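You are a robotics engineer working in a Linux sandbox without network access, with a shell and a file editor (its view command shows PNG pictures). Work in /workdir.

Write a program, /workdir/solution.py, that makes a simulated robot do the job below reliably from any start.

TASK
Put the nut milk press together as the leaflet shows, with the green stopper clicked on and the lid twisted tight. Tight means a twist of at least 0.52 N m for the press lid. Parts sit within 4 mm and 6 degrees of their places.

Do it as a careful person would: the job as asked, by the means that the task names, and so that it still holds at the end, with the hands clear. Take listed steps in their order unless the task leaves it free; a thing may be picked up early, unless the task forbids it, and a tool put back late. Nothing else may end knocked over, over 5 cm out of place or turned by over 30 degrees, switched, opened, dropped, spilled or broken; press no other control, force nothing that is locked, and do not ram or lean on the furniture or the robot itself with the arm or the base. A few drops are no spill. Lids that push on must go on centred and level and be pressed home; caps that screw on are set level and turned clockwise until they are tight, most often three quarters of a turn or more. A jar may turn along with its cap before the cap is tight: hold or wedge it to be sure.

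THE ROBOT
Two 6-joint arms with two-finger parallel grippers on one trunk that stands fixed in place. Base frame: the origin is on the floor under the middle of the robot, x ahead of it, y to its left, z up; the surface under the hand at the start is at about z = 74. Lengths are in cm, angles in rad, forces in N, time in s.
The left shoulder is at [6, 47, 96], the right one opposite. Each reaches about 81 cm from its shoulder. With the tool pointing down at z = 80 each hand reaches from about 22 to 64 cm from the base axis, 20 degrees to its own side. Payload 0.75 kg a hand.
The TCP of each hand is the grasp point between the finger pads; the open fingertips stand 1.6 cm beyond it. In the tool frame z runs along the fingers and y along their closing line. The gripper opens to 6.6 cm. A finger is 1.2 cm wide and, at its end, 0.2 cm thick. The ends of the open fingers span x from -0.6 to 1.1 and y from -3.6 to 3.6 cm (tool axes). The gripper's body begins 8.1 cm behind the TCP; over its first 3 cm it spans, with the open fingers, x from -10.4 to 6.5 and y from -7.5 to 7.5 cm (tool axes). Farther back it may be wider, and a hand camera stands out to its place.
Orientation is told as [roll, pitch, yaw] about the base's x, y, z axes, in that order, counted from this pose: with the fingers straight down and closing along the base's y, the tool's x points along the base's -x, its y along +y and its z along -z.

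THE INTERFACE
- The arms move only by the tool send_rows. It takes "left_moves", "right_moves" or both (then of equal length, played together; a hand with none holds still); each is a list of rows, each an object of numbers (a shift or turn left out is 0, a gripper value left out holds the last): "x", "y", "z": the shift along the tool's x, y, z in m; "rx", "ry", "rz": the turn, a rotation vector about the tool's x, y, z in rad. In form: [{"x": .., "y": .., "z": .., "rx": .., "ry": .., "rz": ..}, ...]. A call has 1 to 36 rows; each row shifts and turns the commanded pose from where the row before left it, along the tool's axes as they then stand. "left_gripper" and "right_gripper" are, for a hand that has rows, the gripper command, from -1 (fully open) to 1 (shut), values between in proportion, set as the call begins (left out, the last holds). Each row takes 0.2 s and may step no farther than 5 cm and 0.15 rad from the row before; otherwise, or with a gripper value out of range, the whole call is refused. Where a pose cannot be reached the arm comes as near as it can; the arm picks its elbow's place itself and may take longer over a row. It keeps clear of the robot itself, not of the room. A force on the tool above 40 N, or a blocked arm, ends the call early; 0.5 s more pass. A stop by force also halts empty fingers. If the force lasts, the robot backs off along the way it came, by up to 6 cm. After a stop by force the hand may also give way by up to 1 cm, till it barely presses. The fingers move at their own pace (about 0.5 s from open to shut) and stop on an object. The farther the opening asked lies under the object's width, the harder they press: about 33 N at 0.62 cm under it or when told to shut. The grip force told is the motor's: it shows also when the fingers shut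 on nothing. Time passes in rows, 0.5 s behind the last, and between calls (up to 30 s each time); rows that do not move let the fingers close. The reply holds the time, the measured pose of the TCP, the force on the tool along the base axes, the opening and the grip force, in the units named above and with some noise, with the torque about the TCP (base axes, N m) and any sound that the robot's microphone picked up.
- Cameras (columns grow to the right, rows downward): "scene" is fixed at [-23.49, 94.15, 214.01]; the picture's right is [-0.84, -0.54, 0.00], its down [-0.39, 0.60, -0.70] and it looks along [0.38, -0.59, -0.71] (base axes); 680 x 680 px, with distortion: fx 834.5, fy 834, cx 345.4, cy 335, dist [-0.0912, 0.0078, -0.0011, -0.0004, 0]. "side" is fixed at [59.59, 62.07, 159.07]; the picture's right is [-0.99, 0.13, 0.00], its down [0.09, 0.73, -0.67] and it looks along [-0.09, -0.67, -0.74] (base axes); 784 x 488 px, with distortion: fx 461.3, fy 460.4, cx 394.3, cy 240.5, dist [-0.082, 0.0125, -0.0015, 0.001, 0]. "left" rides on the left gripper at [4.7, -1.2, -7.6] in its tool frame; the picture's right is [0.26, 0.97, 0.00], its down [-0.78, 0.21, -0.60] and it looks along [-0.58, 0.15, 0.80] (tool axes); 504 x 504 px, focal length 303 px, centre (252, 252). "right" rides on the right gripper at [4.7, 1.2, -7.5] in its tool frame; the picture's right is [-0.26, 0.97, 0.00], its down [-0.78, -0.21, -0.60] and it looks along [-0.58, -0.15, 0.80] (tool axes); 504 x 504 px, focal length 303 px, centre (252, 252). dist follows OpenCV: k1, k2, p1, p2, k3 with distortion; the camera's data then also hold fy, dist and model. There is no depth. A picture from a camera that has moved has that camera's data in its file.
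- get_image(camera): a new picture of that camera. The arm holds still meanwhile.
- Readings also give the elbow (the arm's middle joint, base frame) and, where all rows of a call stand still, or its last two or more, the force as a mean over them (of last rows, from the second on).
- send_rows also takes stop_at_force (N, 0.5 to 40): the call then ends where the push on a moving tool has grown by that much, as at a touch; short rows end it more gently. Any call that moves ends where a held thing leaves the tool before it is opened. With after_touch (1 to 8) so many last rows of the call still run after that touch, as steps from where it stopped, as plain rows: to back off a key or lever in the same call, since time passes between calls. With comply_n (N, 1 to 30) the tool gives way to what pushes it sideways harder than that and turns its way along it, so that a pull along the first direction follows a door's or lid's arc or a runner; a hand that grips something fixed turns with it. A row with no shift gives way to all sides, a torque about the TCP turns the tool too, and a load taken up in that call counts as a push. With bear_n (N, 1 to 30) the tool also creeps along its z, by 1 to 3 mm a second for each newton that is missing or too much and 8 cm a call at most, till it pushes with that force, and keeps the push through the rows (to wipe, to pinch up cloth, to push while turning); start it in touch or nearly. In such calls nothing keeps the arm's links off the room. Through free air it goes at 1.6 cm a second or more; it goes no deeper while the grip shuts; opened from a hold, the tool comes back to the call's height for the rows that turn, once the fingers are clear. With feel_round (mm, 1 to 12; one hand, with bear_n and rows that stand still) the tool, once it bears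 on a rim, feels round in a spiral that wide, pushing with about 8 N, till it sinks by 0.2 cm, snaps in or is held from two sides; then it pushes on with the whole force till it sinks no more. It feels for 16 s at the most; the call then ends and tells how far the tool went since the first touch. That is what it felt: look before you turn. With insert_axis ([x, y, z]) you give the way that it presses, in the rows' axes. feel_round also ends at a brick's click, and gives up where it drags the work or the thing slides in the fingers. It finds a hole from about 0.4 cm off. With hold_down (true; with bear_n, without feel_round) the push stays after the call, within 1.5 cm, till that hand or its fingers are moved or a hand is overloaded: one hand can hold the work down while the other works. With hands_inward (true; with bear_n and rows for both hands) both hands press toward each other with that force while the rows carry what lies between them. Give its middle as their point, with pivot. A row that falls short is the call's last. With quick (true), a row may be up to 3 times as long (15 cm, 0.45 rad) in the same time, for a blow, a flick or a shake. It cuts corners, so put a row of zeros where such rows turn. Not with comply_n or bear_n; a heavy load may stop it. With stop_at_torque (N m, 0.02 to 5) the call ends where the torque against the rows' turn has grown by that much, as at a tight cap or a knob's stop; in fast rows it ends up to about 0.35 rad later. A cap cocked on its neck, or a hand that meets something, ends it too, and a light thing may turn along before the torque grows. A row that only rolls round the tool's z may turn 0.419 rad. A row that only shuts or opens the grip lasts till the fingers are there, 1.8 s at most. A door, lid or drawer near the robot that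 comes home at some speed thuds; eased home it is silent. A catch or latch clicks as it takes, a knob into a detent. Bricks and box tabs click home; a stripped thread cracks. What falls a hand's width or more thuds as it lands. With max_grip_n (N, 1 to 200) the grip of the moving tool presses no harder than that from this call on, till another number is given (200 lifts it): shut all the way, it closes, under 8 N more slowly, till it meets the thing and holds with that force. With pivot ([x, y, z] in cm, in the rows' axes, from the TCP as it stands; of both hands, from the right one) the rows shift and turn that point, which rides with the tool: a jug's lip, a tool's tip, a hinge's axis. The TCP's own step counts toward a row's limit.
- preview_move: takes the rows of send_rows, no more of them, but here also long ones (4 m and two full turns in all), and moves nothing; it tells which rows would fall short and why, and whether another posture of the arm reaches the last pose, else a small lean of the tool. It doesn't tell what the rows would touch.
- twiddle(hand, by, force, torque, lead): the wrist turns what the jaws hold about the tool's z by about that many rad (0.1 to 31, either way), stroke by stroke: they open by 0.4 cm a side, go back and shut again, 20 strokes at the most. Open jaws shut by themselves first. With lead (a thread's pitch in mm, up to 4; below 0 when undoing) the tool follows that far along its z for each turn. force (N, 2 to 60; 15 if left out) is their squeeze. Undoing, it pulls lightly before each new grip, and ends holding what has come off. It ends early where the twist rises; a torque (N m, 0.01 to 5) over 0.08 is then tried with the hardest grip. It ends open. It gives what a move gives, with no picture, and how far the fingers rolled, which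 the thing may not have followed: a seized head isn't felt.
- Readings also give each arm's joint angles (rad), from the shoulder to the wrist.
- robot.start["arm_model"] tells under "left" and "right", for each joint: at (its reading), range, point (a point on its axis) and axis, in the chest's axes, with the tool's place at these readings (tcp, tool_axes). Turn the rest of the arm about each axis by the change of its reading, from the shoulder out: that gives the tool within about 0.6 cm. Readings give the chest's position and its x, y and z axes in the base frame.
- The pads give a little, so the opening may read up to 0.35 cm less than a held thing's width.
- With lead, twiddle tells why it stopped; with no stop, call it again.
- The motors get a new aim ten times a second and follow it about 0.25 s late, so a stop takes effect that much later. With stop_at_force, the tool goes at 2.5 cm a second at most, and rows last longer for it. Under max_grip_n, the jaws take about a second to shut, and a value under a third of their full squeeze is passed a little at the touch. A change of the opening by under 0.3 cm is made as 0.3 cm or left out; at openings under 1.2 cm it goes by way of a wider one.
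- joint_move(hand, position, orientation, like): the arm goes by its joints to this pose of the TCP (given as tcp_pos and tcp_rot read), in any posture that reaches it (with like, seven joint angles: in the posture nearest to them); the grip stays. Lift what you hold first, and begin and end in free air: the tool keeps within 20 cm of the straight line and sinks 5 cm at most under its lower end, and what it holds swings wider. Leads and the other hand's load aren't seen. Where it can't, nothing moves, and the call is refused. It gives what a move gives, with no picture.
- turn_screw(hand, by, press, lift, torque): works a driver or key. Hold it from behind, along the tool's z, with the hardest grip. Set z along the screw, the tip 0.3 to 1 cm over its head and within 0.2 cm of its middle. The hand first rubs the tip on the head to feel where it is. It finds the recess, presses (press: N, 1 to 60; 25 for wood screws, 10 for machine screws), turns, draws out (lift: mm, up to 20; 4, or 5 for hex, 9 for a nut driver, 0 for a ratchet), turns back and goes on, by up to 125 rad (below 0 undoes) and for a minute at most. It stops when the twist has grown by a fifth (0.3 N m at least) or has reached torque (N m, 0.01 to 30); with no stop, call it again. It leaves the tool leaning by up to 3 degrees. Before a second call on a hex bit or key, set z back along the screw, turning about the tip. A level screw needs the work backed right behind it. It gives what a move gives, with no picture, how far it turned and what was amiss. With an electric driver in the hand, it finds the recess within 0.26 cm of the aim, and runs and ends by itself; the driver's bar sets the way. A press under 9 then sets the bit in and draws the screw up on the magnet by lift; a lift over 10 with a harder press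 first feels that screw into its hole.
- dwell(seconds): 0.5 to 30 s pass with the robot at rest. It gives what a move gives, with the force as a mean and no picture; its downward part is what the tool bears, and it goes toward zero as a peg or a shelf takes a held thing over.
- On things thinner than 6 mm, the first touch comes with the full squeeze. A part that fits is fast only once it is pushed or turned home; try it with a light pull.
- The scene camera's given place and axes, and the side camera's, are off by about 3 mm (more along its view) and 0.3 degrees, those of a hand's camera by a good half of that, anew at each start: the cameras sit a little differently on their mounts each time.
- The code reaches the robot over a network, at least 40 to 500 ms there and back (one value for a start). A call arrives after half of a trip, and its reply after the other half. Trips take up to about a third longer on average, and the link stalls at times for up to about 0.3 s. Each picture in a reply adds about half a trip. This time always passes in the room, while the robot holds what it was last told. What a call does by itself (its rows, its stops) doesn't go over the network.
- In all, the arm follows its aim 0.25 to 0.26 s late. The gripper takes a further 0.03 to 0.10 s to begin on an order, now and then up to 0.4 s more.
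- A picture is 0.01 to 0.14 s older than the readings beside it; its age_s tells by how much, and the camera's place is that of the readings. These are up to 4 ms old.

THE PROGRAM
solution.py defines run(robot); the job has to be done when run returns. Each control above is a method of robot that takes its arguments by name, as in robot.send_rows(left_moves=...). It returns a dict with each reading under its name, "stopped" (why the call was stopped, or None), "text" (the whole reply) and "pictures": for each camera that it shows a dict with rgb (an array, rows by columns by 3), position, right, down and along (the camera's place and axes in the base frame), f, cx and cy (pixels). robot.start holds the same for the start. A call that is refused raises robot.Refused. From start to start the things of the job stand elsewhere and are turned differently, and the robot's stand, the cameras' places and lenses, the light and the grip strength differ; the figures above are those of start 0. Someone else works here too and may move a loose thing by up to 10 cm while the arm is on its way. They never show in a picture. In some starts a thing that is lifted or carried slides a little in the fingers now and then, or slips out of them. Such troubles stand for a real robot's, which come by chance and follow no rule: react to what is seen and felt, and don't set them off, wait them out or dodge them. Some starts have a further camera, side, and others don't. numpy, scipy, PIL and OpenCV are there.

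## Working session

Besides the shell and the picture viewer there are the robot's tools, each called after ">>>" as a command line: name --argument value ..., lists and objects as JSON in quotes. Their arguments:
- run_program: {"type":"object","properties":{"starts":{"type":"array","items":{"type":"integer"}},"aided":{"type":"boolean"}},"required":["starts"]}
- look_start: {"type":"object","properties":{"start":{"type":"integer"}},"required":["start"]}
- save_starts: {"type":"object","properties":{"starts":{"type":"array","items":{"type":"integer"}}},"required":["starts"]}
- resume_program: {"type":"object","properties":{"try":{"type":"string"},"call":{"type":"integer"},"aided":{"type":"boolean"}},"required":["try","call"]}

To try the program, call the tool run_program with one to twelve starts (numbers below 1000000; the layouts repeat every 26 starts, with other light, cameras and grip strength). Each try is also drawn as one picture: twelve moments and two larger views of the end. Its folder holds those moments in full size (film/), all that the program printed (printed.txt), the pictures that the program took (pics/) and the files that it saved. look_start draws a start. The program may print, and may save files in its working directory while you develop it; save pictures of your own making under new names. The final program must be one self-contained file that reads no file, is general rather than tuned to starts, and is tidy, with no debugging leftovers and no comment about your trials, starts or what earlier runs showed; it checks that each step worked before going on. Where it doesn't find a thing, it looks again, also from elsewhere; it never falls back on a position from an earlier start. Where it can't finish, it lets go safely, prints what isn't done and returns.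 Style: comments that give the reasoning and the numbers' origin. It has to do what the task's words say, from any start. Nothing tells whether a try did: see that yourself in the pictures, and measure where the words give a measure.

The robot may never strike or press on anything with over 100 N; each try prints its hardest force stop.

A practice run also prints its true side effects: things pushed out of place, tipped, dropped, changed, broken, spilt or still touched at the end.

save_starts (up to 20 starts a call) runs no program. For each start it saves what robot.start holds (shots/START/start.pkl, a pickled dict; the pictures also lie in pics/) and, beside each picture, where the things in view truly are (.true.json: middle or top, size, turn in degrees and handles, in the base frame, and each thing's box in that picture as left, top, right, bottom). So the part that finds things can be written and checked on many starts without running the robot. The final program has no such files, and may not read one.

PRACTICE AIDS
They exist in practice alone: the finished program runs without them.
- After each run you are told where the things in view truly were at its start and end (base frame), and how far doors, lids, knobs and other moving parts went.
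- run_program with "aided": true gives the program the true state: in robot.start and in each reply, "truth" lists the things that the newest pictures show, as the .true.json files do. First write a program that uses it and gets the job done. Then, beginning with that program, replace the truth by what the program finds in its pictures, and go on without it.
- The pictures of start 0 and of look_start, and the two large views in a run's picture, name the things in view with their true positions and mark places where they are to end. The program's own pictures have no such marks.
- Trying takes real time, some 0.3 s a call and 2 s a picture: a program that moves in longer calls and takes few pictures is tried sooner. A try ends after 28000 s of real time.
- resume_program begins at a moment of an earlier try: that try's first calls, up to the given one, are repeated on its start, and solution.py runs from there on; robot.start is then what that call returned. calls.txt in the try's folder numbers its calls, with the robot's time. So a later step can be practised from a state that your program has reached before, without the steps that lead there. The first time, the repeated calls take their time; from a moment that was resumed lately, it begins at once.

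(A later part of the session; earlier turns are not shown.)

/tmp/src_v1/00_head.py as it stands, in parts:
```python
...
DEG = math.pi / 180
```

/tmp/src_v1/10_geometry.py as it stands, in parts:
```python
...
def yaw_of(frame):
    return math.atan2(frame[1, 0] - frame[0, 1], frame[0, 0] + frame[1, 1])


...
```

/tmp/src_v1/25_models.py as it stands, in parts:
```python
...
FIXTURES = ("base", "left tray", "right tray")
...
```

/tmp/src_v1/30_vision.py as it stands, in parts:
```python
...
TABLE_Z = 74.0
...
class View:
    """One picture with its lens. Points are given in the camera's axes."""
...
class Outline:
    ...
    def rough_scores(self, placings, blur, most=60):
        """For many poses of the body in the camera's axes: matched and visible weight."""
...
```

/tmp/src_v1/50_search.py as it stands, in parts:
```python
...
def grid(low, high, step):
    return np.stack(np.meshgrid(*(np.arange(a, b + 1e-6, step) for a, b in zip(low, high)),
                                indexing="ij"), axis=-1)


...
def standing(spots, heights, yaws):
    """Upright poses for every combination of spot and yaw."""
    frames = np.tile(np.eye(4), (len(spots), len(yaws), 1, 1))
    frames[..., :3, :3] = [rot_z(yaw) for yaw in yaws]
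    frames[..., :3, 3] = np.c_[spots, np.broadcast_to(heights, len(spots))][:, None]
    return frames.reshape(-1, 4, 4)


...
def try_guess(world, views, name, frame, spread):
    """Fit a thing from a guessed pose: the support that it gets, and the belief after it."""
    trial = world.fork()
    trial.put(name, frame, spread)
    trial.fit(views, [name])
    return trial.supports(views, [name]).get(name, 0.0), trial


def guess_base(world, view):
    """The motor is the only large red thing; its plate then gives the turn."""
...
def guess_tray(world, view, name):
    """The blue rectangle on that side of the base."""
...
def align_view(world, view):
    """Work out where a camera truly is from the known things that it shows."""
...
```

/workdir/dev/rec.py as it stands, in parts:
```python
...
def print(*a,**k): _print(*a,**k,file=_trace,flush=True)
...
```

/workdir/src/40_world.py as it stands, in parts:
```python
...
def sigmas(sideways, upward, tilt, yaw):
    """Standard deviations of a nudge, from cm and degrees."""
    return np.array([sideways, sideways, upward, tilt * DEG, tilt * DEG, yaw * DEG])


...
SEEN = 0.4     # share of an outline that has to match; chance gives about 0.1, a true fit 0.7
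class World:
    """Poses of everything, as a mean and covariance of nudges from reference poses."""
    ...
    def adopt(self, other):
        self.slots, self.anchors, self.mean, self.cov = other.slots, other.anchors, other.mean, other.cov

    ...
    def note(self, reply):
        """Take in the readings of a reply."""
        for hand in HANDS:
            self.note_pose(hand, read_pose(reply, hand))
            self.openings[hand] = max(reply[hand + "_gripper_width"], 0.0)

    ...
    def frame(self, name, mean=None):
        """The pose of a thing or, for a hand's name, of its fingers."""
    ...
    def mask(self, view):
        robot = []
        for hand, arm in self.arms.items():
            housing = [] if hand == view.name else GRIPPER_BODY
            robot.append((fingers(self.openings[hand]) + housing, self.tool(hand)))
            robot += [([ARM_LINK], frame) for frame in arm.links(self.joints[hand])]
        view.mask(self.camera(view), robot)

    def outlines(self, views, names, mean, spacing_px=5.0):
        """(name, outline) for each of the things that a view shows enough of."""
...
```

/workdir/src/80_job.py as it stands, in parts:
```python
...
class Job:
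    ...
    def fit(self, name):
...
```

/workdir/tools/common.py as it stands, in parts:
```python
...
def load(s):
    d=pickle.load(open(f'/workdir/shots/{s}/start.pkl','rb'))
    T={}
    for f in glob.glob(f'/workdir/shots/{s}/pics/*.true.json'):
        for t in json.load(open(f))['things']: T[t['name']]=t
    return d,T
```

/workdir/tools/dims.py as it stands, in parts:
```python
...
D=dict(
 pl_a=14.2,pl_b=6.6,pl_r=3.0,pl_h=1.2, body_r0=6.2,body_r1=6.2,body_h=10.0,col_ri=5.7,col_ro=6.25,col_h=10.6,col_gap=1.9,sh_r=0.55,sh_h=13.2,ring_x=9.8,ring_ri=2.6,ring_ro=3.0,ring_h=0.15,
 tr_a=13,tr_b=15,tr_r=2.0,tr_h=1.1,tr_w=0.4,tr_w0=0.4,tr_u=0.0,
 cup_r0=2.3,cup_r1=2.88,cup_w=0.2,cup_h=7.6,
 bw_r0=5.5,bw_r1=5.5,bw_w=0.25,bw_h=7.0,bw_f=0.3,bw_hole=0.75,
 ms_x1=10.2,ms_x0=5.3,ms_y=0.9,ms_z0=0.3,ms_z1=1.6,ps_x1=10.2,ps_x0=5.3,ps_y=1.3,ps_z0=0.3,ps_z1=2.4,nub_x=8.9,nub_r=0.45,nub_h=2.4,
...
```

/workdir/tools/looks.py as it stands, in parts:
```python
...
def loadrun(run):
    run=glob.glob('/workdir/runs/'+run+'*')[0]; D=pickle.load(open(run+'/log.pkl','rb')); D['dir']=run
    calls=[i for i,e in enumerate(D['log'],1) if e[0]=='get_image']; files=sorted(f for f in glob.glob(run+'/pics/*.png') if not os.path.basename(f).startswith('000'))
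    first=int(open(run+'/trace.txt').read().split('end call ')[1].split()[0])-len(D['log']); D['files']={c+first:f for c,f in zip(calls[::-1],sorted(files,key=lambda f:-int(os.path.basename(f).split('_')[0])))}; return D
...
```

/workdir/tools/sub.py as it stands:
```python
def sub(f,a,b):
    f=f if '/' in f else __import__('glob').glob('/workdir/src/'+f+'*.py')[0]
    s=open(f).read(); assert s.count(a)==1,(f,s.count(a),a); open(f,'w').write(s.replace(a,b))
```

```bash
cd /workdir && cat dev/rec.py && cat tools/replay.py && cat /tmp/t.py; cat tools/env.sh tools/build.sh tools/brief.sh tools/last.sh tools/sub.py; ls tools dev runs
```

```text
# ---- development only: recorder, tracing, checkpoints
import pickle, time, traceback, os, sys, json
np.set_printoptions(suppress=True, linewidth=200, precision=2)
NM={'milk cup':'milk cup','pulp cup':'pulp cup','press bowl':'bowl','wiper cage':'cage','cone strainer':'strainer','auger':'auger','pusher':'pusher','spout stopper':'stopper','press lid':'lid','milk press motor base':'base'}
CFG=json.load(open('/workdir/dev/cfg.json'))
_print=print; _trace=open('trace.txt','w')
def print(*a,**k): _print(*a,**k,file=_trace,flush=True)
class Rec:
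    def __init__(s,robot): s.r=robot; s.start=robot.start; s.Refused=robot.Refused; s.n=0; s.log=[]; s.truth={}; s.t=0; s.keys=set(robot.start); s.spent=0
    def __getattr__(s,k):
        def f(**a):
            t=time.time(); r=getattr(s.r,k)(**a); s.n+=1; s.spent+=time.time()-t
            s.log.append((k,a,{x:y for x,y in r.items() if x!='pictures'})); s.t=r.get('time',s.t)
            if k=='get_image':
                for t in r.get('truth',[]):
                    if t['name'] in NM: s.truth[NM[t['name']]]=t
            odd=[f'{x}: {r[x]}'.replace('; the commanded pose is now the measured one','').replace('tool went since the first touch','went').replace('and bears again, or is held from two sides','')[:130] for x in r if x not in s.keys and 'joints allow' not in x and 'mean force' not in x and 'so far' not in x and k!='get_image']
            if odd or r['stopped']: print(f'   !! call {s.n}',odd or r['stopped'])
            return r
        return f
def centre(w,n): return apply(w.frame(n),[0,0,top_of(n)/2])
def terr(w,n):
    t=REC.truth.get(n)
    if t is None or n not in w.anchors: return ''
    f=w.frame(n); return f"{n}: err {centre(w,n)-t['centre']} tilt {tilt_of(f)/DEG:.1f}/{t['tilt']}"+(f" yaw {yaw_of(f)/DEG:.1f}/{t['yaw']}" if n in('bowl','cage') else '')
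def wstate(w): return copy.deepcopy({k:v for k,v in w.__dict__.items() if k!='arms'})
def traced(cls,name,after=None,before=None):
    f=getattr(cls,name)
    def g(self,*a,**k):
        if before: before(self,*a,**k)
        r=f(self,*a,**k)
        if after: after(self,r,*a,**k)
        return r
    setattr(cls,name,g)
LOOKS=[]; STATE={}
_vi=View.__init__
def _vinit(s,name,p): _vi(s,name,p); s.call=REC.n; s.meta={k:v for k,v in p.items() if k!='rgb'}
View.__init__=_vinit
def _b(s,*a,**k): STATE['w']=wstate(s.world)
def _a(kind):
    def f(s,r,views,name,*a,**k):
        w=s.world; LOOKS.append(dict(kind=kind,call=REC.n,views=[(v.name,v.call,v.meta) for v in views],name=name,args=a,kw=k,before=STATE['w'],after=wstate(w),truth=copy.deepcopy(REC.truth),result=r))
        print(f'  [{REC.n} t{REC.t:.0f} L{len(LOOKS)-1}] {kind} {name} {float(r):.2f}',terr(w,name),'|',terr(w,PARTS[name].parent) if len(views)>1 and kind=='refine' and name in PARTS else '')
    return f
traced(Eyes,'measure',_a('refine'),_b); traced(Eyes,'search',_a('search'),_b)
def _s(s,r,hand,tool,point=PAD,within=0.1): print(f'    [{REC.n}] settle x{REC.n-STATE["n"]}',apply(s.world.tool(hand),point)-apply(tool,point))
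traced(Drive,'settle',_s,lambda s,*a,**k:STATE.update(n=REC.n))
traced(Drive,'grip',lambda s,r,hand,o,*a,**k: o==0 and print(f'    [{REC.n}] grip {hand} {s.world.openings[hand]:.2f} F',s.reply[hand+'_gripper_force']))
traced(Drive,'lower',lambda s,r,hand,tool: print(f'    [{REC.n}] lower',(s.world.tool(hand)-tool)[:3,3],s.reply[hand+'_force'],'h %.2f'%(s.world.frame(s.world.held_by(hand))[2,3]-seat_of(s.world,s.world.held_by(hand))[2,3]) if PARTS[s.world.held_by(hand)].parent in s.world.anchors else ''))
traced(Drive,'feel_home',lambda s,r,hand,n: print(f'    [{REC.n}] feel {n}',(s.world.frame('stopper')-seat_of(s.world,'stopper'))[:3,3]))
traced(Drive,'follow',lambda s,r,hand,path,down=0,twist=None,**k: (twist is not None or 'stop_at_torque' in k) and print(f'    [{REC.n}] twist x{len(path)}',s.reply[hand+'_torque'],s.reply[hand+'_force'],'yaw %.1f'%(s.reply[hand+'_tcp_rot'][2]/DEG)))
traced(Job,'inspect',lambda s,r,name,seat: print('  SEAT',name,r,(s.world.frame(name)-seat_of(s.world,name))[:3,3],'true',REC.truth.get(name,{}).get('centre')))
traced(Job,'plan_strokes',lambda s,r,lid: print('  strokes',r[0],np.array(r[1:])/DEG))
_pd=plan_delivery
def plan_delivery(w,name,*a,**k):
    c,last=_pd(w,name,*a,**k); print(f' plan {name}: {c.hand} cost {c.cost:.1f} heading {c.heading/DEG:.0f} lean {c.lean/DEG:.0f} side {c.side} last {last}'); return c,last
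def _ck(s,name):
    print(f'== {name} call {REC.n} t {REC.t:.0f} cpu {time.process_time():.0f}')
    pickle.dump(dict(start=REC.start,world=wstate(s.world),drive={k:v for k,v in s.drive.__dict__.items() if k not in('robot','world')},job={k:v for k,v in s.__dict__.items() if k not in('world','drive','eyes','robot','hands')},truth=REC.truth,n=REC.n),open(f'ck_{name.replace(" ","")}.pkl','wb'))
    if name==CFG.get('until'): raise KeyboardInterrupt
traced(Job,'fit',None,_ck)
def run(robot):
    global REC
    REC=Rec(robot); ck=None; t0=time.time()
    if robot.start.get('time',1)>0:
        ck=pickle.load(open(CFG['resume'],'rb')); REC.start=ck['start']; REC.keys=set(REC.start); REC.truth=ck['truth']; REC.n=ck['n']
    job=Job(REC)
    if ck: job.world.__dict__.update(ck['world']); job.drive.__dict__.update(ck['drive']); job.__dict__.update(ck['job'])
    job.done+=CFG.get('skip',[])
    try: job.run()
    except BaseException: print(traceback.format_exc()); _print(traceback.format_exc().splitlines()[-1])
    print(f'end call {REC.n} t {REC.t:.0f} cpu {time.process_time():.0f} wall {time.time()-t0:.0f} in calls {REC.spent:.0f}')
    pickle.dump(dict(start=REC.start,log=REC.log,looks=LOOKS),open('log.pkl','wb'))
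from looks import *
class Replay:
    """Gives a run's pictures back in order, each with the readings of its time."""
    class Refused(Exception): pass
    def __init__(s,run): s.D=loadrun(run); s.start=s.D['start']; s.calls=sorted(s.D['files'])
    def view(s,c,w=None):
        f=s.D['files'][c]; k,a,r=s.D['log'][c-1]; m=json.load(open(f[:-4]+'.json'))
        v=View(a['camera'],dict(m,rgb=cv2.imread(f)[...,::-1])); v.truth=r.get('truth')
        if w: w.note(r); w.mask(v)
        return v
from replay import *
ims=[]
for run in ('015_start2',):
    R=Replay(run); w=World(R.start); V=[R.view(c,w) for c in R.calls[:len(w.fixed_cameras)+2]]
    for v in V[:len(w.fixed_cameras)]:
        g=guess_base(w,v); s,t=try_guess(w,[v],'base',g,sigmas(3.0, 0.03, 0.05, 5.0)); print(run,v.name,g[:3,3],yaw_of(g)/DEG,s,yaw_of(t.frame('base'))/DEG)
        ims.append(draw(v,[o for n,o in t.outlines([v],['base'],t.mean)],1.3))
tile(ims,2,'/tmp/o.png')
export OMP_NUM_THREADS=1 OPENBLAS_NUM_THREADS=1 PYTHONPATH=$PYTHONPATH:/workdir/tools PYTHONDONTWRITEBYTECODE=1
#!/bin/bash
# build.sh out [extra files]
out=$1; shift
python3 - "$out" /workdir/src/[0-9]*.py "$@" <<'P'
import sys
open(sys.argv[1],'w').write('\n\n\n'.join(open(f).read().strip('\n') for f in sys.argv[2:])+'\n')
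P
#!/bin/bash
# brief.sh n [pattern]
tools/last.sh $1 | grep -E "${2:-^####|^end|!!|Fitting|Error|Trouble|UTC}" | grep -v "it sank and bears" | cut -c1-${W:-200}
#!/bin/bash
# last.sh [n]: traces of the last n tries
date; for d in $(ls -dtr /workdir/runs/* | tail -${1:-1}); do echo "#### $d"; sed 's/  */ /g' $d/trace.txt | grep -v '^ *[~^]*$'; done
def sub(f,a,b):
    f=f if '/' in f else __import__('glob').glob('/workdir/src/'+f+'*.py')[0]
    s=open(f).read(); assert s.count(a)==1,(f,s.count(a),a); open(f,'w').write(s.replace(a,b))
dev:
cfg.json
exp1.py
exp2.py
exp3.py
exp4.py
exp5.py
exp6.py
rec.py

runs:
002_start1
003_start1
004_start12
004_start3
004_start9
005_start0
006_start4
007_start4
008_start4
009_start4
010_start4
011_start4
012_start4
013_start4
014_start4
015_start0
015_start1
015_start2
015_start3

tools:
ba.py
brief.sh
build.sh
calls.py
common.py
crops.py
dims.py
edgestat.py
env.sh
explib.py
last.sh
looks.py
mont.py
moves.py
off.py
replay.py
sub.py
tune.py
```

```bash
cd /workdir && cat dev/exp5.py; cat tools/calls.py; cat tools/looks.py; cat tools/crops.py
```

```text
def exp(self):
    w,d=self.world,self.drive; hand='right'; seat=self.seat
    def tr(tag):
        print(tag,w.frame('stopper')[:3,3]-seat[:3,3],d.reply[hand+'_force'])
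        self.eyes.look(hand); print('    true',REC.truth['stopper']['centre'],REC.truth['stopper']['tilt'],REC.truth['bowl']['centre'],REC.truth['bowl']['yaw'])
    for k,(n,r) in enumerate([(3,3),(3,3),(3,6),(6,3),(6,6),(2,10),(12,4),(25,4)]):
        self.hover('stopper',hand,seat,1.35,0.15)
        d.line(hand,self.tool_for('stopper',hand,shifted(seat,0.85*UP)),0.3); tr('touch')
        t=REC.t
        d.send(hand,[d.command[hand]]*2,bear_n=n,feel_round=r,insert_axis=(-UP@w.tool(hand)[:3,:3]).tolist())
        print(n,r,'took',REC.t-t,[l for l in d.reply['text'].splitlines() if not l.startswith(('left','right','chest','time'))]); tr('felt')
        arm,q=w.arms[hand],w.joints[hand]; d.aim[hand]=q; d.command[hand]=arm.forward(q-lag(arm,q,d.rising[hand]))
        if d.clicks: break
        d.glide(hand,self.tool_for('stopper',hand,shifted(seat,3*UP)),0.6); print('   lifted',w.frame('stopper')[:3,3]-seat[:3,3])
        self.check_hold('stopper',[hand],sigmas(.05,.05,1,.1))
    raise KeyboardInterrupt
Job.run=exp
from looks import *
D=loadrun(sys.argv[1]); first=int(open(D['dir']+'/trace.txt').read().split('end call ')[1].split()[0])-len(D['log'])
for i,(k,a,r) in enumerate(D['log'],first+1):
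    if int(sys.argv[2])<=i<=int(sys.argv[3]):
        if k=='get_image':
            T=[(t['centre'],t['yaw'],t['tilt']) for t in r.get('truth',[]) if NM.get(t['name']) in sys.argv[4:]]
            if T: print(i,'  pic',a['camera'],T)
            continue
        h='left' if 'left_moves' in a else 'right'; T=read_pose(r,h)
        print(i,h[0],len(a[h+'_moves']),np.array(r[h+'_tcp_pos']),(np.array(r[h+'_tcp_rot'])/DEG).round(1),'F',np.array(r[h+'_force']),'w',r[h+'_gripper_width'],*[f'{x}={np.round(y,2)}' for x,y in a.items() if 'moves' not in x and 'axis' not in x])
from off import *
import os
def loadrun(run):
    run=glob.glob('/workdir/runs/'+run+'*')[0]; D=pickle.load(open(run+'/log.pkl','rb')); D['dir']=run
    calls=[i for i,e in enumerate(D['log'],1) if e[0]=='get_image']; files=sorted(f for f in glob.glob(run+'/pics/*.png') if not os.path.basename(f).startswith('000'))
    first=int(open(run+'/trace.txt').read().split('end call ')[1].split()[0])-len(D['log']); D['files']={c+first:f for c,f in zip(calls[::-1],sorted(files,key=lambda f:-int(os.path.basename(f).split('_')[0])))}; return D
def getlook(D,i,when='after'):
    L=D['looks'][i]; w=World(D['start']); w.__dict__.update(copy.deepcopy(L[when])); V=[]
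    for n,c,meta in L['views']:
        f=D['files'][c]
        v=View(n,dict(meta,rgb=cv2.imread(f)[...,::-1])); w.mask(v); V.append(v)
    return w,V,L
if __name__=='__main__':
    D=loadrun(sys.argv[1]); ims=[]; sc=float(os.environ.get('SC',1))
    for i in sys.argv[2:]:
        w,V,L=getlook(D,int(i.rstrip('b')),'before' if i.endswith('b') else 'after')
        for v in V: ims.append(draw(v,[] if os.environ.get('RAW') else [o for n,o in w.outlines([v],[*w.anchors,*HANDS],w.mean)],sc))
    tile(ims,min(len(ims),int(os.environ.get('COLS',3))),'/tmp/o.png')
from looks import *
def crop(w,v,name,size=400,raw=False):
    P=v.pixels(apply(inverse(w.camera(v))@w.frame(name),np.vstack([skin(s) for s in SHAPES[name]])))
    c=(P.min(0)+P.max(0))/2; r=min(np.ptp(P,axis=0).max()*.58+5,300); sc=size/(2*r)
    im=draw(v,[] if raw else [o for n,o in w.outlines([v],[name],w.mean)],sc,False)
    im=cv2.getRectSubPix(im,(size,size),tuple(map(float,c*sc)))
    return im[::-1,::-1] if v.name in HANDS else im
if __name__=='__main__':
    ims=[]
    for a in sys.argv[1:]:
        if not a.rstrip('b').isdigit() or a.startswith('0') and len(a)==3: D=loadrun(a); continue
        w,V,L=getlook(D,int(a.rstrip('b')),'before' if a.endswith('b') else 'after')
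        for v in V: ims.append(crop(w,v,os.environ.get('N',L['name']),int(os.environ.get('SZ',400)),bool(os.environ.get('RAW'))))
    tile(ims,min(len(ims),int(os.environ.get('COLS',4))),'/tmp/o.png')
```

```bash
cd /workdir && . tools/env.sh && cat > tools/replay.py <<'E'
from looks import *
class Replay:
    """Gives a run's pictures back in order, each with the readings of its time."""
    class Refused(Exception): pass
    def __init__(s,run): s.D=loadrun(run); s.start=s.D['start']; s.calls=sorted(s.D['files'])
    def view(s,c,w=None):
        f=s.D['files'][c]; k,a,r=s.D['log'][c-1]; m=json.load(open(f[:-4]+'.json'))
        v=View(a['camera'],dict(m,rgb=cv2.imread(f)[...,::-1])); v.truth=r.get('truth')
        if w:
            last=[e[2] for e in s.D['log'][:c] if e[0]=='send_rows']
            if last: w.note(last[-1])
            w.mask(v)
        return v
E
python3 /tmp/t.py; cat tools/off.py; head -30 runs/015_start2/trace.txt; ls shots
```

```text
015_start2 scene [54.  -1.5 74. ] -118.00000000000001 0.55140185 -121.25489078421488
015_start2 side [54.  -0.5 74. ] -82.0 0.91027176 -89.67289149153781
import sys,glob,pickle,json,time
sys.path.insert(0,'/workdir/tools')
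import subprocess; subprocess.run(['/workdir/tools/build.sh','/tmp/sol_%d.py'%__import__('os').getpid()]); _f='/tmp/sol_%d.py'%__import__('os').getpid(); exec(compile(open(_f).read(),_f,'exec')); np.set_printoptions(suppress=True,linewidth=200,precision=2)
from dims import *
Box=box
NM={'milk cup':'milk cup','pulp cup':'pulp cup','press bowl':'bowl','wiper cage':'cage','cone strainer':'strainer','auger':'auger','pusher':'pusher','spout stopper':'stopper','press lid':'lid','milk press motor base':'base','milk press parts tray':'tray L','milk press fittings tray':'tray R'}
def truthframes(things):
    return {NM[t['name']]:pose([*t['centre'][:2],t['foot_top_z'][0]],rot_z(t['yaw']*DEG)) for t in things if t['name'] in NM}
def mk(M,n): return M['tray' if n.startswith('tray') else n]
def fingermask(v):
    P=[[(0,0),(100,0),(165,275),(150,303),(0,225)],[(504,25),(485,45),(340,325),(342,352),(504,345)]]
    for p in P:
        p=np.array(p)
        if v.name=='right': p=np.c_[503-p[:,0],p[:,1]]
        m=np.zeros((504,504),np.uint8); cv2.fillPoly(m,[503-p],1); m=cv2.dilate(m,np.ones((9,9)))
        v.free[m>0]=0
def jac(v,cam,pw,nrm):
    p0=v.pixels(apply(inverse(cam),pw)); J=[]
    for k in range(6):
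        e=np.zeros(6);e[k]=1e-4
        J.append(((v.pixels(apply(inverse(nudged(cam,e)),pw))-p0)*nrm).sum(1)/1e-4)
    return np.array(J).T
def draw(v,outs,sc=2,flip=True):
    im=cv2.resize(v.rgb[...,::-1].copy(),None,fx=sc,fy=sc,interpolation=cv2.INTER_CUBIC)
    for o in outs:
        if not len(o): continue
        s,q=o.matches(2.5)
        for p,a,b in zip(o.pixels,s,q):
            cv2.circle(im,tuple(np.rint(((p+.5)*sc-.5)*16).astype(int)),int(10*sc**.5),(0,255,0) if b>0.6 and abs(a)<1 else (0,255,255) if b>0.6 else (0,0,255),-1,cv2.LINE_AA,4)
    return im[::-1,::-1] if flip and v.name in HANDS else im
def tile(ims,cols,f):
    h=max(i.shape[0] for i in ims);w=max(i.shape[1] for i in ims)
    W=np.zeros((h*((len(ims)+cols-1)//cols),w*cols,3),np.uint8)
    for k,i in enumerate(ims): W[k//cols*h:k//cols*h+i.shape[0],k%cols*w:k%cols*w+i.shape[1]]=i
    cv2.imwrite(f,W)
def outlines(v,cam,M,F,sp=5):
    B={n:(mk(M,n),f) for n,f in F.items()}
    return {n:o for n,b in B.items() for o in [Outline(v,cam,b,list(B.values()),sp)] if len(o)>3}
def localize(v,cam0,M,F,coarse=True,reaches=(14,10,7,5,3,2.5)):
    cam=cam0
    if coarse:
        O=outlines(v,cam,M,F,12)
        pw=np.vstack([apply(F[n],o.points) for n,o in O.items()]); nr=np.vstack([o.normals for o in O.values()]); c=unit(np.vstack([o.looks.sum(1) for o in O.values()]))
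        t=cv2.GaussianBlur(v.tones,(0,0),2.5); gy,gx=np.gradient(t,axis=(0,1)); m=np.sqrt((gx**2+gy**2).sum(2,keepdims=True)+0.01**2); gx/=m; gy/=m
        piv=apply(cam,[0,1,9]); H=[]
        for a in np.arange(-8,8.1,0.8):
            for b in np.arange(-8,8.1,0.8):
                for r in (-5,-2.5,0,2.5,5):
                    R=rot(cam[:3,:3]@np.radians([a,b,r])); H.append(pose(piv-R@piv,R)@cam)
        px=np.array([v.pixels(apply(inverse(h),pw)) for h in H])
        s=((v.sample(gx,px)*nr[:,:1]+v.sample(gy,px)*nr[:,1:])*c).sum(2); s=(np.maximum(s,0)**3).mean(1)
        cam=H[s.argmax()]
    for reach in reaches:
        O=outlines(v,cam,M,F,7)
        pw=np.vstack([apply(F[n],o.points) for n,o in O.items()]); nr=np.vstack([o.normals for o in O.values()])
        s,q=map(np.concatenate,zip(*[o.matches(reach) for o in O.values()]))
        J=jac(v,cam,pw,nr); d=np.zeros(6); W0=np.diag([1/1.5**2]*3+[1/0.1**2]*3)*10; e0=difference(cam,cam0)
        for it in range(8):
            w=np.clip(q-0.5,0,1)*2/(1+((s-J@d)/(reach/3))**2)**2
            d=np.linalg.solve(J.T@(J*w[:,None])+W0,J.T@(w*s)-W0@e0)
        cam=nudged(cam,d)
    return cam,O,np.mean((q>0.6)&(abs(s)<1.5))
  [10 t18 L0] search strainer 1.00 strainer: err [-0.27 -0.14 -0.01] tilt 0.0/0 | 
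  [10 t18 L1] search cage 1.00 cage: err [-0.24 -0.32 -0.  ] tilt 0.0/0 yaw -93.6/-93.0 | 
  [10 t18 L2] search pulp cup 1.00 pulp cup: err [-0.22 -0.23  0.  ] tilt 0.0/0 | 
  [10 t18 L3] search stopper 1.00 stopper: err [-0.08 -0.32  0.  ] tilt 0.0/0 | 
  [10 t18 L4] search pusher 1.00 pusher: err [-0.27 -0.15 -0.  ] tilt 0.0/0 | 
  [10 t18 L5] search auger 1.00 auger: err [-0.25 -0.23  0.05] tilt 0.0/0 | 
  [10 t18 L6] search milk cup 1.00 milk cup: err [-0.24  0.03  0.  ] tilt 0.0/0 | 
  [10 t18 L7] search bowl 1.00 bowl: err [-0.19 -0.21  0.  ] tilt 0.0/0 yaw -93.0/-93.0 | 
  [10 t18 L8] search lid 1.00 lid: err [-0.2  -0.09 -0.  ] tilt 0.0/0 | 
== pulp cup call 10 t 18 cpu 19
  [12 t18 L9] search milk cup 0.00 milk cup: err [-0.24  0.    0.  ] tilt 0.0/0 | 
 plan pulp cup: left cost 4.7 heading -45 lean 40 side 1 last True
  [14 t40 L10] refine pulp cup 0.90 pulp cup: err [-0.21 -0.15  0.01] tilt 0.0/0 | 
  [17 t44 L11] refine pulp cup 0.62 pulp cup: err [-0.24 -0.19  0.01] tilt 0.1/0 | 
    [18] settle x1 [ 0.1   0.05 -0.13]
    [20] settle x2 [-0.09  0.07 -0.25]
    [21] grip left 5.44 F 32.6
  [23 t55 L12] refine pulp cup 0.56 pulp cup: err [-0.31 -0.07  0.06] tilt 1.8/1 | 
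  [27 t65 L13] refine pulp cup 0.54 pulp cup: err [-0.19 -0.05 -0.02] tilt 0.2/1 | base: err [-0.24 -0.07 -0.  ] tilt 0.0/0
    [30] settle x3 [-0.01 -0.06 -0.08]
  [32 t77 L14] refine pulp cup 0.51 pulp cup: err [-0.21 -0.03 -0.05] tilt 0.4/0 | base: err [-0.23 -0.07  0.  ] tilt 0.0/0
    [36] settle x4 [-0.03  0.04  0.14]
    [37] lower [-0.03  0.11  0.08] [1.4, 0.3, 1.4] h 0.08
  [43 t98 L15] refine pulp cup 0.75 pulp cup: err [-0.25 -0.08 -0.05] tilt 0.3/0 | base: err [-0.25 -0.09  0.  ] tilt 0.0/0
  SEAT pulp cup True [ 0.09  0.07 -0.07] true [61.1, 6.9, 79.2]
== milk cup call 43 t 98 cpu 26
 plan milk cup: right cost 0.4 heading 15 lean 10 side 1 last True
  [47 t106 L16] refine milk cup 0.51 milk cup: err [-0.34 -0.03  0.01] tilt 0.0/0 | 
  [50 t109 L17] refine milk cup 0.63 milk cup: err [-0.34  0.    0.02] tilt 0.0/0 | 
    [51] settle x1 [-0.11 -0.09 -0.09]
0
1
10
11
12
13
14
15
2
3
4
5
6
7
8
9
```

View /tmp/o.png

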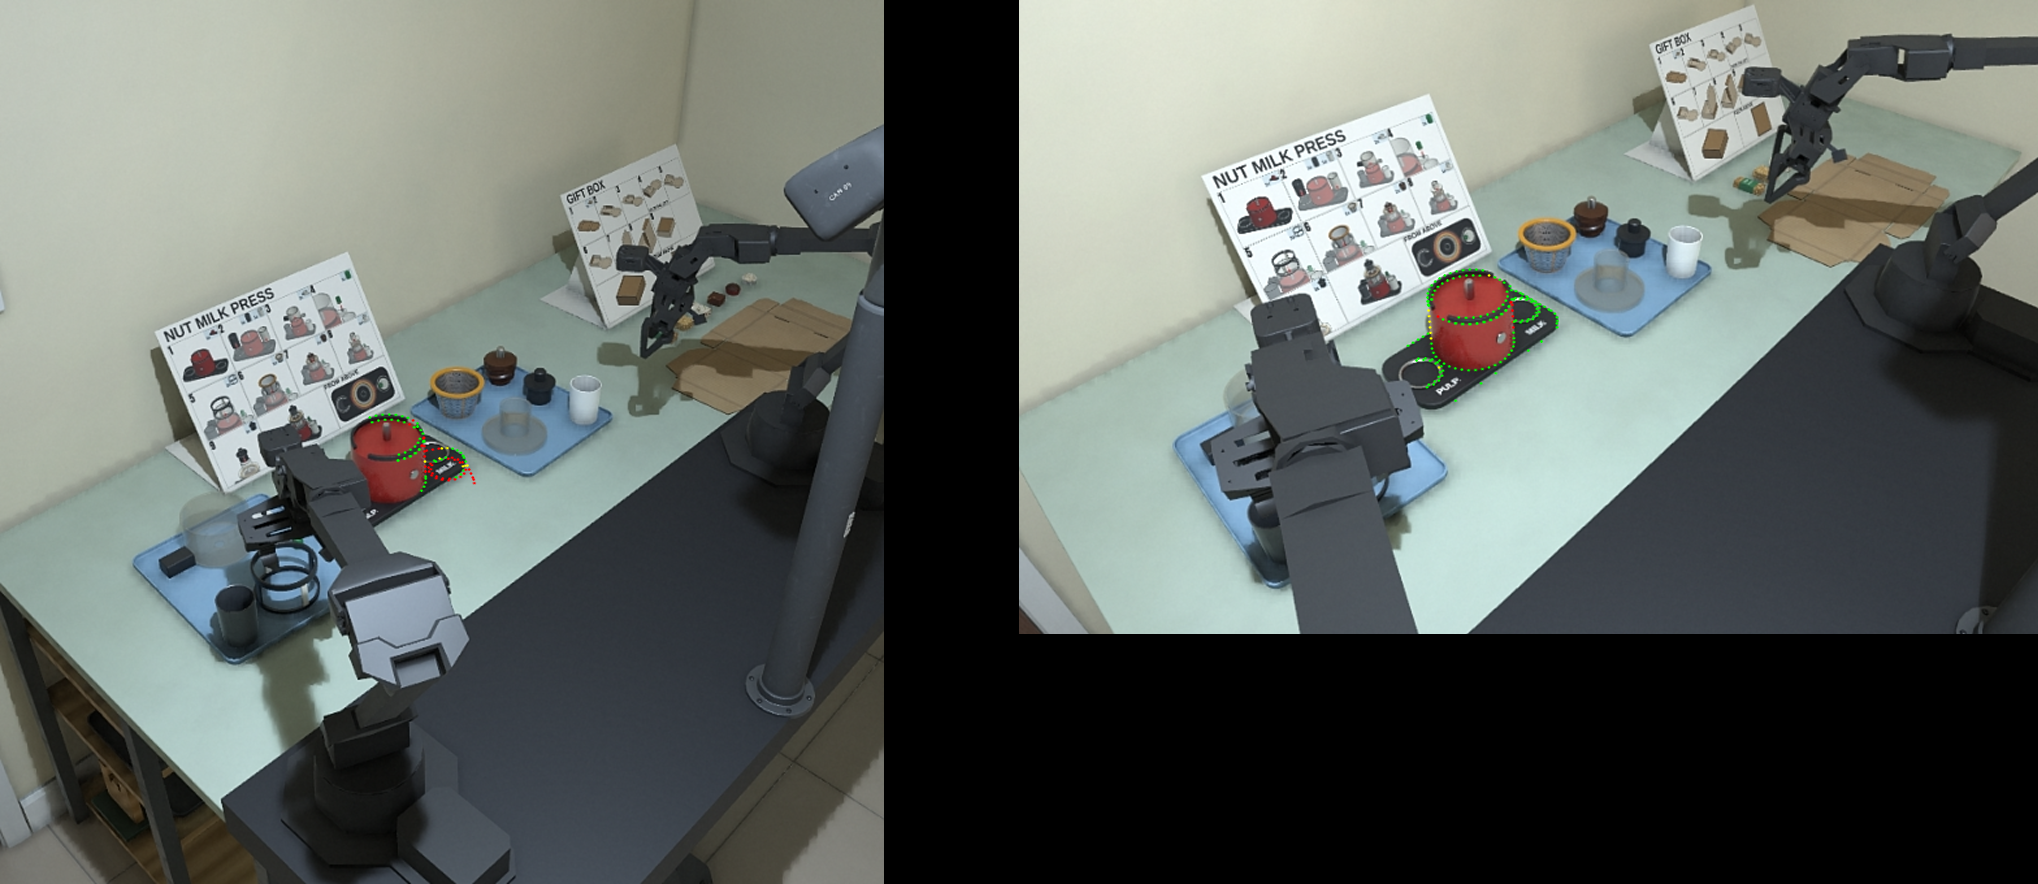

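```bash
cd /workdir && . tools/env.sh && python3 - <<'E'
from sub import sub
sub('50','''def guess_base(world, view):
    """The motor is the only large red thing; its plate then gives the turn."""
''','''def base_guesses(world, view):
    """The motor is the only large red thing; only its plate gives the turn, so several are tried."""
''')
sub('50','''    frames = standing(grid(spot - 4, spot + 4, 0.5).reshape(-1, 2), TABLE_Z, np.arange(-150, -29, 4) * DEG)
    return frames[rough_scores(world, [view], "base", frames, 0.4).argmax()]
''','''    for yaws in np.split(np.arange(-158, -21, 4) * DEG, 7):
        frames = standing(grid(spot - 4, spot + 4, 0.5).reshape(-1, 2), TABLE_Z, yaws)
        yield frames[rough_scores(world, [view], "base", frames, 0.4).argmax()]
''')
sub('50','''    for view in views:
        if world.anchors:
            align_view(world, view)
        for name in FIXTURES:
            if name not in world.anchors and (name == "base" or "base" in world.anchors):
                guess = guess_base(world, view) if name == "base" else guess_tray(world, view, name)
                share, trial = try_guess(world, [view], name, guess, sigmas(3.0, 0.03, 0.05, 5.0))
                if share > SEEN:
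                    world.adopt(trial)
''','''    def adopt_best(name, guesses):
        share, trial = max((try_guess(world, [view], name, guess, sigmas(3.0, 0.03, 0.05, 5.0))
                            for view, guess in guesses), key=lambda result: result[0])
        if share > SEEN:
            world.adopt(trial)
        return share > SEEN

    if "base" in world.anchors or adopt_best("base", [(view, guess) for view in views
                                                      for guess in base_guesses(world, view)]):
        for view in views:
            align_view(world, view)
            for name in set(FIXTURES) - world.anchors.keys():
                adopt_best(name, [(view, guess_tray(world, view, name))])
''')
E
cat > /tmp/t.py <<'E'
from replay import *
for run in ('015_start0','015_start1','015_start2','015_start3'):
    R=Replay(run); w=World(R.start); V=[R.view(c,w) for c in R.calls[:len(w.fixed_cameras)+2]]
    w.fit(V[-2:], [], reaches=(22.0, 12.0, 6.0, 3.0))
    for v in V:
        t0=time.time(); out=[]
        for g in base_guesses(w,v):
            s,t=try_guess(w,[v],'base',g,sigmas(3.0, 0.03, 0.05, 5.0)); n=sum(len(o) for _,o in t.outlines([v],['base'],t.mean)); out.append('%.2f@%.0f(%d)'%(s,yaw_of(t.frame('base'))/DEG,n))
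        print(run,v.name,*out,'%.1fs'%(time.time()-t0))
E
python3 /tmp/t.py
```

```text
015_start0 scene 0.34@-168(213) 0.43@-123(201) 0.86@-90(181) 0.86@-90(182) 0.54@-72(151) 0.44@-42(144) 0.33@-25(179) 0.7s
015_start0 side 0.34@-160(197) 0.46@-122(177) 0.84@-90(168) 0.85@-90(171) 0.84@-89(163) 0.48@-58(183) 0.38@-15(212) 0.6s
015_start0 left 0.05@-161(138) 0.03@-123(205) 0.04@-103(221) 0.03@-92(249) 0.05@-69(151) 0.04@-55(111) 0.03@-40(74) 0.7s
015_start0 right 0.27@-147(81) 0.18@-135(136) 0.24@-104(108) 0.17@-97(149) 0.09@-66(127) 0.20@-43(125) 0.19@-37(115) 0.7s
015_start1 scene 0.33@-159(275) 0.39@-123(240) 0.79@-90(211) 0.76@-90(205) 0.54@-82(216) 0.41@-63(225) 0.30@-21(232) 0.7s
015_start1 side 0.25@-158(177) 0.30@-123(167) 0.84@-90(166) 0.84@-90(163) 0.85@-90(159) 0.39@-57(185) 0.26@-17(200) 0.6s
015_start1 left 0.13@-154(241) 0.33@-117(182) 0.80@-94(159) 0.79@-92(157) 0.18@-72(150) 0.13@-55(146) 0.25@-33(175) 0.8s
015_start1 right 0.11@-156(171) 0.11@-121(195) 0.13@-108(209) 0.06@-82(192) 0.09@-66(237) 0.06@-46(179) 0.08@-31(182) 0.7s
015_start2 scene 0.19@-162(106) 0.53@-122(104) 0.55@-121(105) 0.86@-89(85) 0.76@-62(60) 0.69@-59(66) 0.64@-37(56) 0.5s
015_start2 side 0.12@-154(205) 0.11@-132(196) 0.10@-105(180) 0.91@-90(173) 0.16@-62(164) 0.13@-56(158) 0.13@-22(180) 0.6s
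015_start2 left 0.02@-154(108) 0.02@-121(100) 0.13@-104(98) 0.10@-97(89) 0.11@-62(47) 0.03@-53(99) 0.02@-33(97) 0.6s
015_start2 right 0.15@-143(99) 0.43@-124(105) 0.28@-99(77) 0.27@-95(85) 0.12@-69(131) 0.13@-47(102) 0.14@-37(122) 0.6s
015_start3 scene 0.44@-140(193) 0.41@-122(216) 0.50@-103(186) 0.85@-90(211) 0.86@-90(222) 0.38@-57(224) 0.28@-20(260) 0.6s
015_start3 side 0.33@-172(183) 0.37@-122(178) 0.86@-90(162) 0.86@-90(170) 0.84@-89(166) 0.36@-58(167) 0.30@-21(164) 0.6s
015_start3 left 0.14@-162(102) 0.16@-142(112) 0.23@-114(99) 0.21@-91(112) 0.83@-88(112) 0.36@-49(136) 0.45@-36(84) 0.6s
015_start3 right 0.09@-149(211) 0.08@-129(215) 0.12@-96(245) 0.14@-87(265) 0.11@-67(181) 0.13@-56(257) 0.11@-30(204) 0.7s
```

```bash
cd /workdir && . tools/env.sh && grep -n "" runs/015_start3/trace.txt | sed -n '/== stopper/,$p' | head -50 | cut -c1-170; grep "==" runs/015_start{0,1,3}/trace.txt
```

```text
57:== stopper call 101 t 190 cpu 41
58: plan stopper: left cost 2.7 heading -15 lean 10 side 1 last False
59:  [105 t197 L27] refine stopper 0.96 stopper: err [ 0.11  0.09 -0.01] tilt 0.0/0 | 
60:  [108 t202 L28] refine stopper 0.82 stopper: err [ 0.13  0.09 -0.  ] tilt 0.0/0 | 
61:    [109] settle x1 [-0.09 -0.01 -0.12]
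62:    [110] settle x1 [-0.03 -0.01  0.07]
63:    [111] grip left 1.44 F 31.0
64:  [113 t209 L29] refine stopper 0.67 stopper: err [ 0.08  0.1  -0.06] tilt 4.0/0 | 
65:  [116 t220 L30] refine stopper 0.67 stopper: err [ 0.23  0.11 -0.21] tilt 1.0/4 | 
66:    [118] settle x2 [-0.14  0.06 -0.07]
67:    [119] lower [0.   0.02 0.02] [-1.2, 2.3, 0.3] h -11.73
68: plan stopper: right cost 5.7 heading 90 lean 35 side 1 last True
69:  [128 t243 L31] refine stopper 0.97 stopper: err [-0.   -0.02 -0.02] tilt 0.0/0 | 
70:  [131 t246 L32] refine stopper 0.96 stopper: err [ 0.01  0.02 -0.03] tilt 0.0/0 | 
71:    [135] settle x4 [-0.21 -0.   -0.09]
72:    [136] settle x1 [-0.03 -0.03 -0.15]
73:    [137] grip right 1.44 F 30.9
74:  [139 t261 L33] refine stopper 0.61 stopper: err [ 0.17  0.09 -0.09] tilt 1.9/0 | 
75:  [143 t271 L34] refine stopper 0.84 stopper: err [ 0.11  0.06 -0.04] tilt 1.4/2 | bowl: err [0.11 0.08 0.03] tilt 0.2/0 yaw -89.6/-90.0
76:    [144] settle x1 [-0.11 -0.01 -0.08]
77:  [146 t276 L35] refine stopper 0.86 stopper: err [ 0.12  0.13 -0.06] tilt 0.2/0 | bowl: err [0.11 0.08 0.03] tilt 0.2/0 yaw -89.6/-90.0
78:    [149] settle x1 [0.03 0.07 0.08]
79:    [150] settle x1 [ 0.04 -0.02 -0.13]
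80:    [151] grip left 0.28 F 30.9
81:  [154 t289 L36] refine stopper 0.82 stopper: err [ 0.11  0.11 -0.04] tilt 0.4/0 | bowl: err [ 0.2   0.06 -0.06] tilt 0.5/1 yaw -89.1/-89.0
82:    [159] settle x5 [ 0.02 -0.1   0.05]
83:    [160] lower [-0.03  0.   -0.28] [-2.5, -3.2, 0.4] h 0.57
84:   !! call 161 ['the right tool went since the first touch: [-0.34, -0.16, -0.13]']
85:    [161] feel 3 [-0.3  -0.12  0.1 ]
86:   !! call 162 ['the right tool went since the first touch: [-0.16, -0.05, -0.03]']
87:    [162] feel 26 [-0.3  -0.13  0.03]
88:   !! call 163 ['the right tool went since the first touch: [0.05, 0.05, -0.02]']
89:    [163] feel 30 [-0.33 -0.11  0.01]
90:  [166 t362 L37] refine stopper 0.76 stopper: err [ 0.19  0.08 -0.05] tilt 1.8/1 | bowl: err [ 0.39  0.26 -0.16] tilt 0.6/2 yaw -89.3/-90.0
91:    [169] settle x3 [0.03 0.03 0.05]
92:    [170] lower [-0.    0.01  0.16] [-0.8, -2.0, 2.8] h 1.01
93:   !! call 171 ['the right tool went since the first touch: [-0.12, -0.01, -0.82]', 'stopped in row 2 (right hand): it sank and bears again, or is held from two sides;
94:    [171] feel 3 [-0.11 -0.01  0.2 ]
95:   !! call 172 ['the right tool went since the first touch: [-0.03, -0.03, -0.24]', 'heard: snap', 'stopped in row 2 (right hand): it sank and bears again, or is held 
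96:    [172] feel 26 [-0.01 -0.02 -0.09]
97:  [183 t412 L38] refine stopper 0.83 stopper: err [0.18 0.12 0.01] tilt 8.8/9 | bowl: err [ 0.6   0.16 -0.76] tilt 0.6/9 yaw -89.3/-96.0
98:  SEAT stopper True [-1.18 -0.06  0.94] true [54.2, -0.8, 87.9]
99:Fitting the stopper: the stopper does not sit in its place.
100:  [195 t428 L39] refine stopper 0.83 stopper: err [0.24 0.13 0.02] tilt 9.1/9 | bowl: err [ 0.6   0.16 -0.76] tilt 0.6/9 yaw -89.3/-96.0
101:  SEAT stopper True [-1.12 -0.06  0.96] true [54.2, -0.8, 87.9]
102: plan stopper: right cost 4.0 heading 45 lean 35 side 1 last True
103:  [199 t433 L40] refine stopper 0.96 stopper: err [ 0.2   0.14 -0.01] tilt 9.1/9 | 
104:  [202 t437 L41] refine stopper 0.84 stopper: err [ 0.2   0.11 -0.  ] tilt 9.1/9 | 
105:    [203] settle x1 [ 0.06  0.04 -0.16]
106:    [204] settle x1 [ 0.07 -0.03  0.1 ]
runs/015_start0/trace.txt:== pulp cup call 10 t 18 cpu 22
runs/015_start0/trace.txt:== milk cup call 39 t 88 cpu 28
runs/015_start0/trace.txt:== bowl call 68 t 137 cpu 34
runs/015_start0/trace.txt:== stopper call 127 t 249 cpu 48
runs/015_start1/trace.txt:== pulp cup call 10 t 14 cpu 22
runs/015_start1/trace.txt:== milk cup call 37 t 67 cpu 27
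runs/015_start1/trace.txt:== bowl call 67 t 114 cpu 33
runs/015_start1/trace.txt:== stopper call 128 t 198 cpu 49
runs/015_start3/trace.txt:== pulp cup call 10 t 17 cpu 22
runs/015_start3/trace.txt:== milk cup call 41 t 86 cpu 27
runs/015_start3/trace.txt:== bowl call 70 t 137 cpu 33
runs/015_start3/trace.txt:== stopper call 101 t 190 cpu 41
```

```bash
cd /workdir && . tools/env.sh && cat > /tmp/t.py <<'E'
from looks import *
D=loadrun('015_start3')
for i in list(range(150,164))+list(range(169,179)):
    k,a,r=D['log'][i-1]
    if k=='send_rows': print(i,[x[0] for x in a if 'moves' in x],'L',np.array(r['left_tcp_pos']),np.array(r['left_force']),'R',np.array(r['right_tcp_pos']),np.array(r['right_force']),r['time'])
print(D['log'][160][2]['text'].split('chest axes')[1]); print(D['log'][170][2]['text'].split('chest axes')[1])
E
python3 /tmp/t.py
```

```text
150 ['l'] L [56.83 13.16 90.73] [ 1.2 -0.3  0.6] R [55.43 -1.2  89.77] [0.  0.9 0.4] 286.2
151 ['l'] L [56.8  13.11 90.65] [-1.4  0.8  2.9] R [55.43 -1.2  89.74] [ 0.2 -0.9  1.1] 287.4
152 ['l'] L [56.64 13.36 90.66] [ 7.7 -4.8 12.8] R [55.44 -1.21 89.69] [-0.4 -0.9  1.5] 289.4
155 ['r'] L [56.63 13.4  90.66] [ 7.7 -5.3 10.5] R [55.42 -1.24 89.09] [-3.8 -4.1  1.8] 292.7
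156 ['r'] L [56.62 13.42 90.65] [ 5.5 -2.8 11.8] R [55.7  -0.73 89.59] [-1.1 -1.7  0.9] 296.1
157 ['r'] L [56.62 13.43 90.65] [ 4.8 -2.9 11. ] R [55.68 -1.18 89.41] [0.5 1.1 0.7] 299.6
158 ['r'] L [56.62 13.43 90.65] [ 5.1 -3.5 12.1] R [55.55 -0.88 89.32] [0.9 0.4 1.3] 303.0
159 ['r'] L [56.62 13.43 90.65] [ 5.6 -2.7 12. ] R [55.6  -1.12 89.39] [1.4 0.1 0.5] 306.4
160 ['r'] L [56.62 13.42 90.65] [ 7.3 -4.5 13.5] R [55.55 -1.02 88.66] [-2.5 -3.2  0.4] 307.7
161 ['r'] L [56.63 13.29 90.64] [ 9.3 -6.5 11.8] R [55.29 -1.15 88.19] [-1.5 -0.9  2. ] 325.8
162 ['r'] L [56.61 13.27 90.61] [11.2 -7.  10.3] R [55.24 -1.19 88.1 ] [7.4 5.2 6.9] 343.4
163 ['r'] L [56.57 13.28 90.57] [10.3 -6.8 11. ] R [55.28 -1.1  88.09] [ 0.2 -1.9  6.9] 360.4
169 ['r'] L [56.47 13.35 90.58] [ 6.7 -3.5 12.7] R [55.52 -1.   89.35] [0.6 0.4 1.8] 372.6
170 ['r'] L [56.46 13.33 90.58] [ 7.8 -5.  11.2] R [55.48 -1.01 89.06] [-0.8 -2.   2.8] 373.8
171 ['r'] L [56.49 13.34 90.55] [ 1.8 -1.8  1.4] R [55.36 -1.04 88.24] [-2.2 -2.3  0.1] 380.1
172 ['r'] L [56.55 13.32 90.6 ] [ 1.4  0.3 -1.3] R [55.41 -1.08 87.94] [-2.5 -1.8  3.4] 395.1
173 ['r'] L [56.55 13.32 90.58] [ 0.7 -1.1 -1.8] R [55.42 -1.11 87.94] [-2.7 -1.5 -1.4] 396.3
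174 ['r'] L [56.54 13.32 90.57] [ 0.6  0.4 -0.3] R [55.45 -1.   92.34] [ 0.8  0.9 -2.3] 397.9
175 ['l'] L [57.24 12.66 92.89] [ 0.4 -0.3 -4.6] R [55.47 -0.95 92.57] [ 0.9  0.6 -1.7] 401.6
176 ['l'] L [57.59 12.53 93.98] [-0.5 -0.7 -1.8] R [55.46 -0.94 92.65] [ 1.9  0.5 -1.6] 402.8
177 ['l'] L [ 57.97  12.36 100.9 ] [ 0.7 -0.3 -1.6] R [55.49 -0.92 92.79] [ 1.9  1.3 -1.6] 405.1
178 ['l'] L [ 41.73  10.02 101.38] [ 2.2 -3.2 -0.1] R [55.48 -0.91 92.88] [ 0.9  0.1 -1.4] 407.2
: [[1.0, 0.0, 0.0], [0.0, 1.0, 0.0002], [0.0, -0.0002, 1.0]]
: [[1.0, 0.0, 0.0], [0.0, 1.0, 0.0001], [0.0, -0.0001, 1.0]]
stopped in row 2 (right hand): it sank and bears again, or is held from two sides; the commanded pose is now the measured one
```

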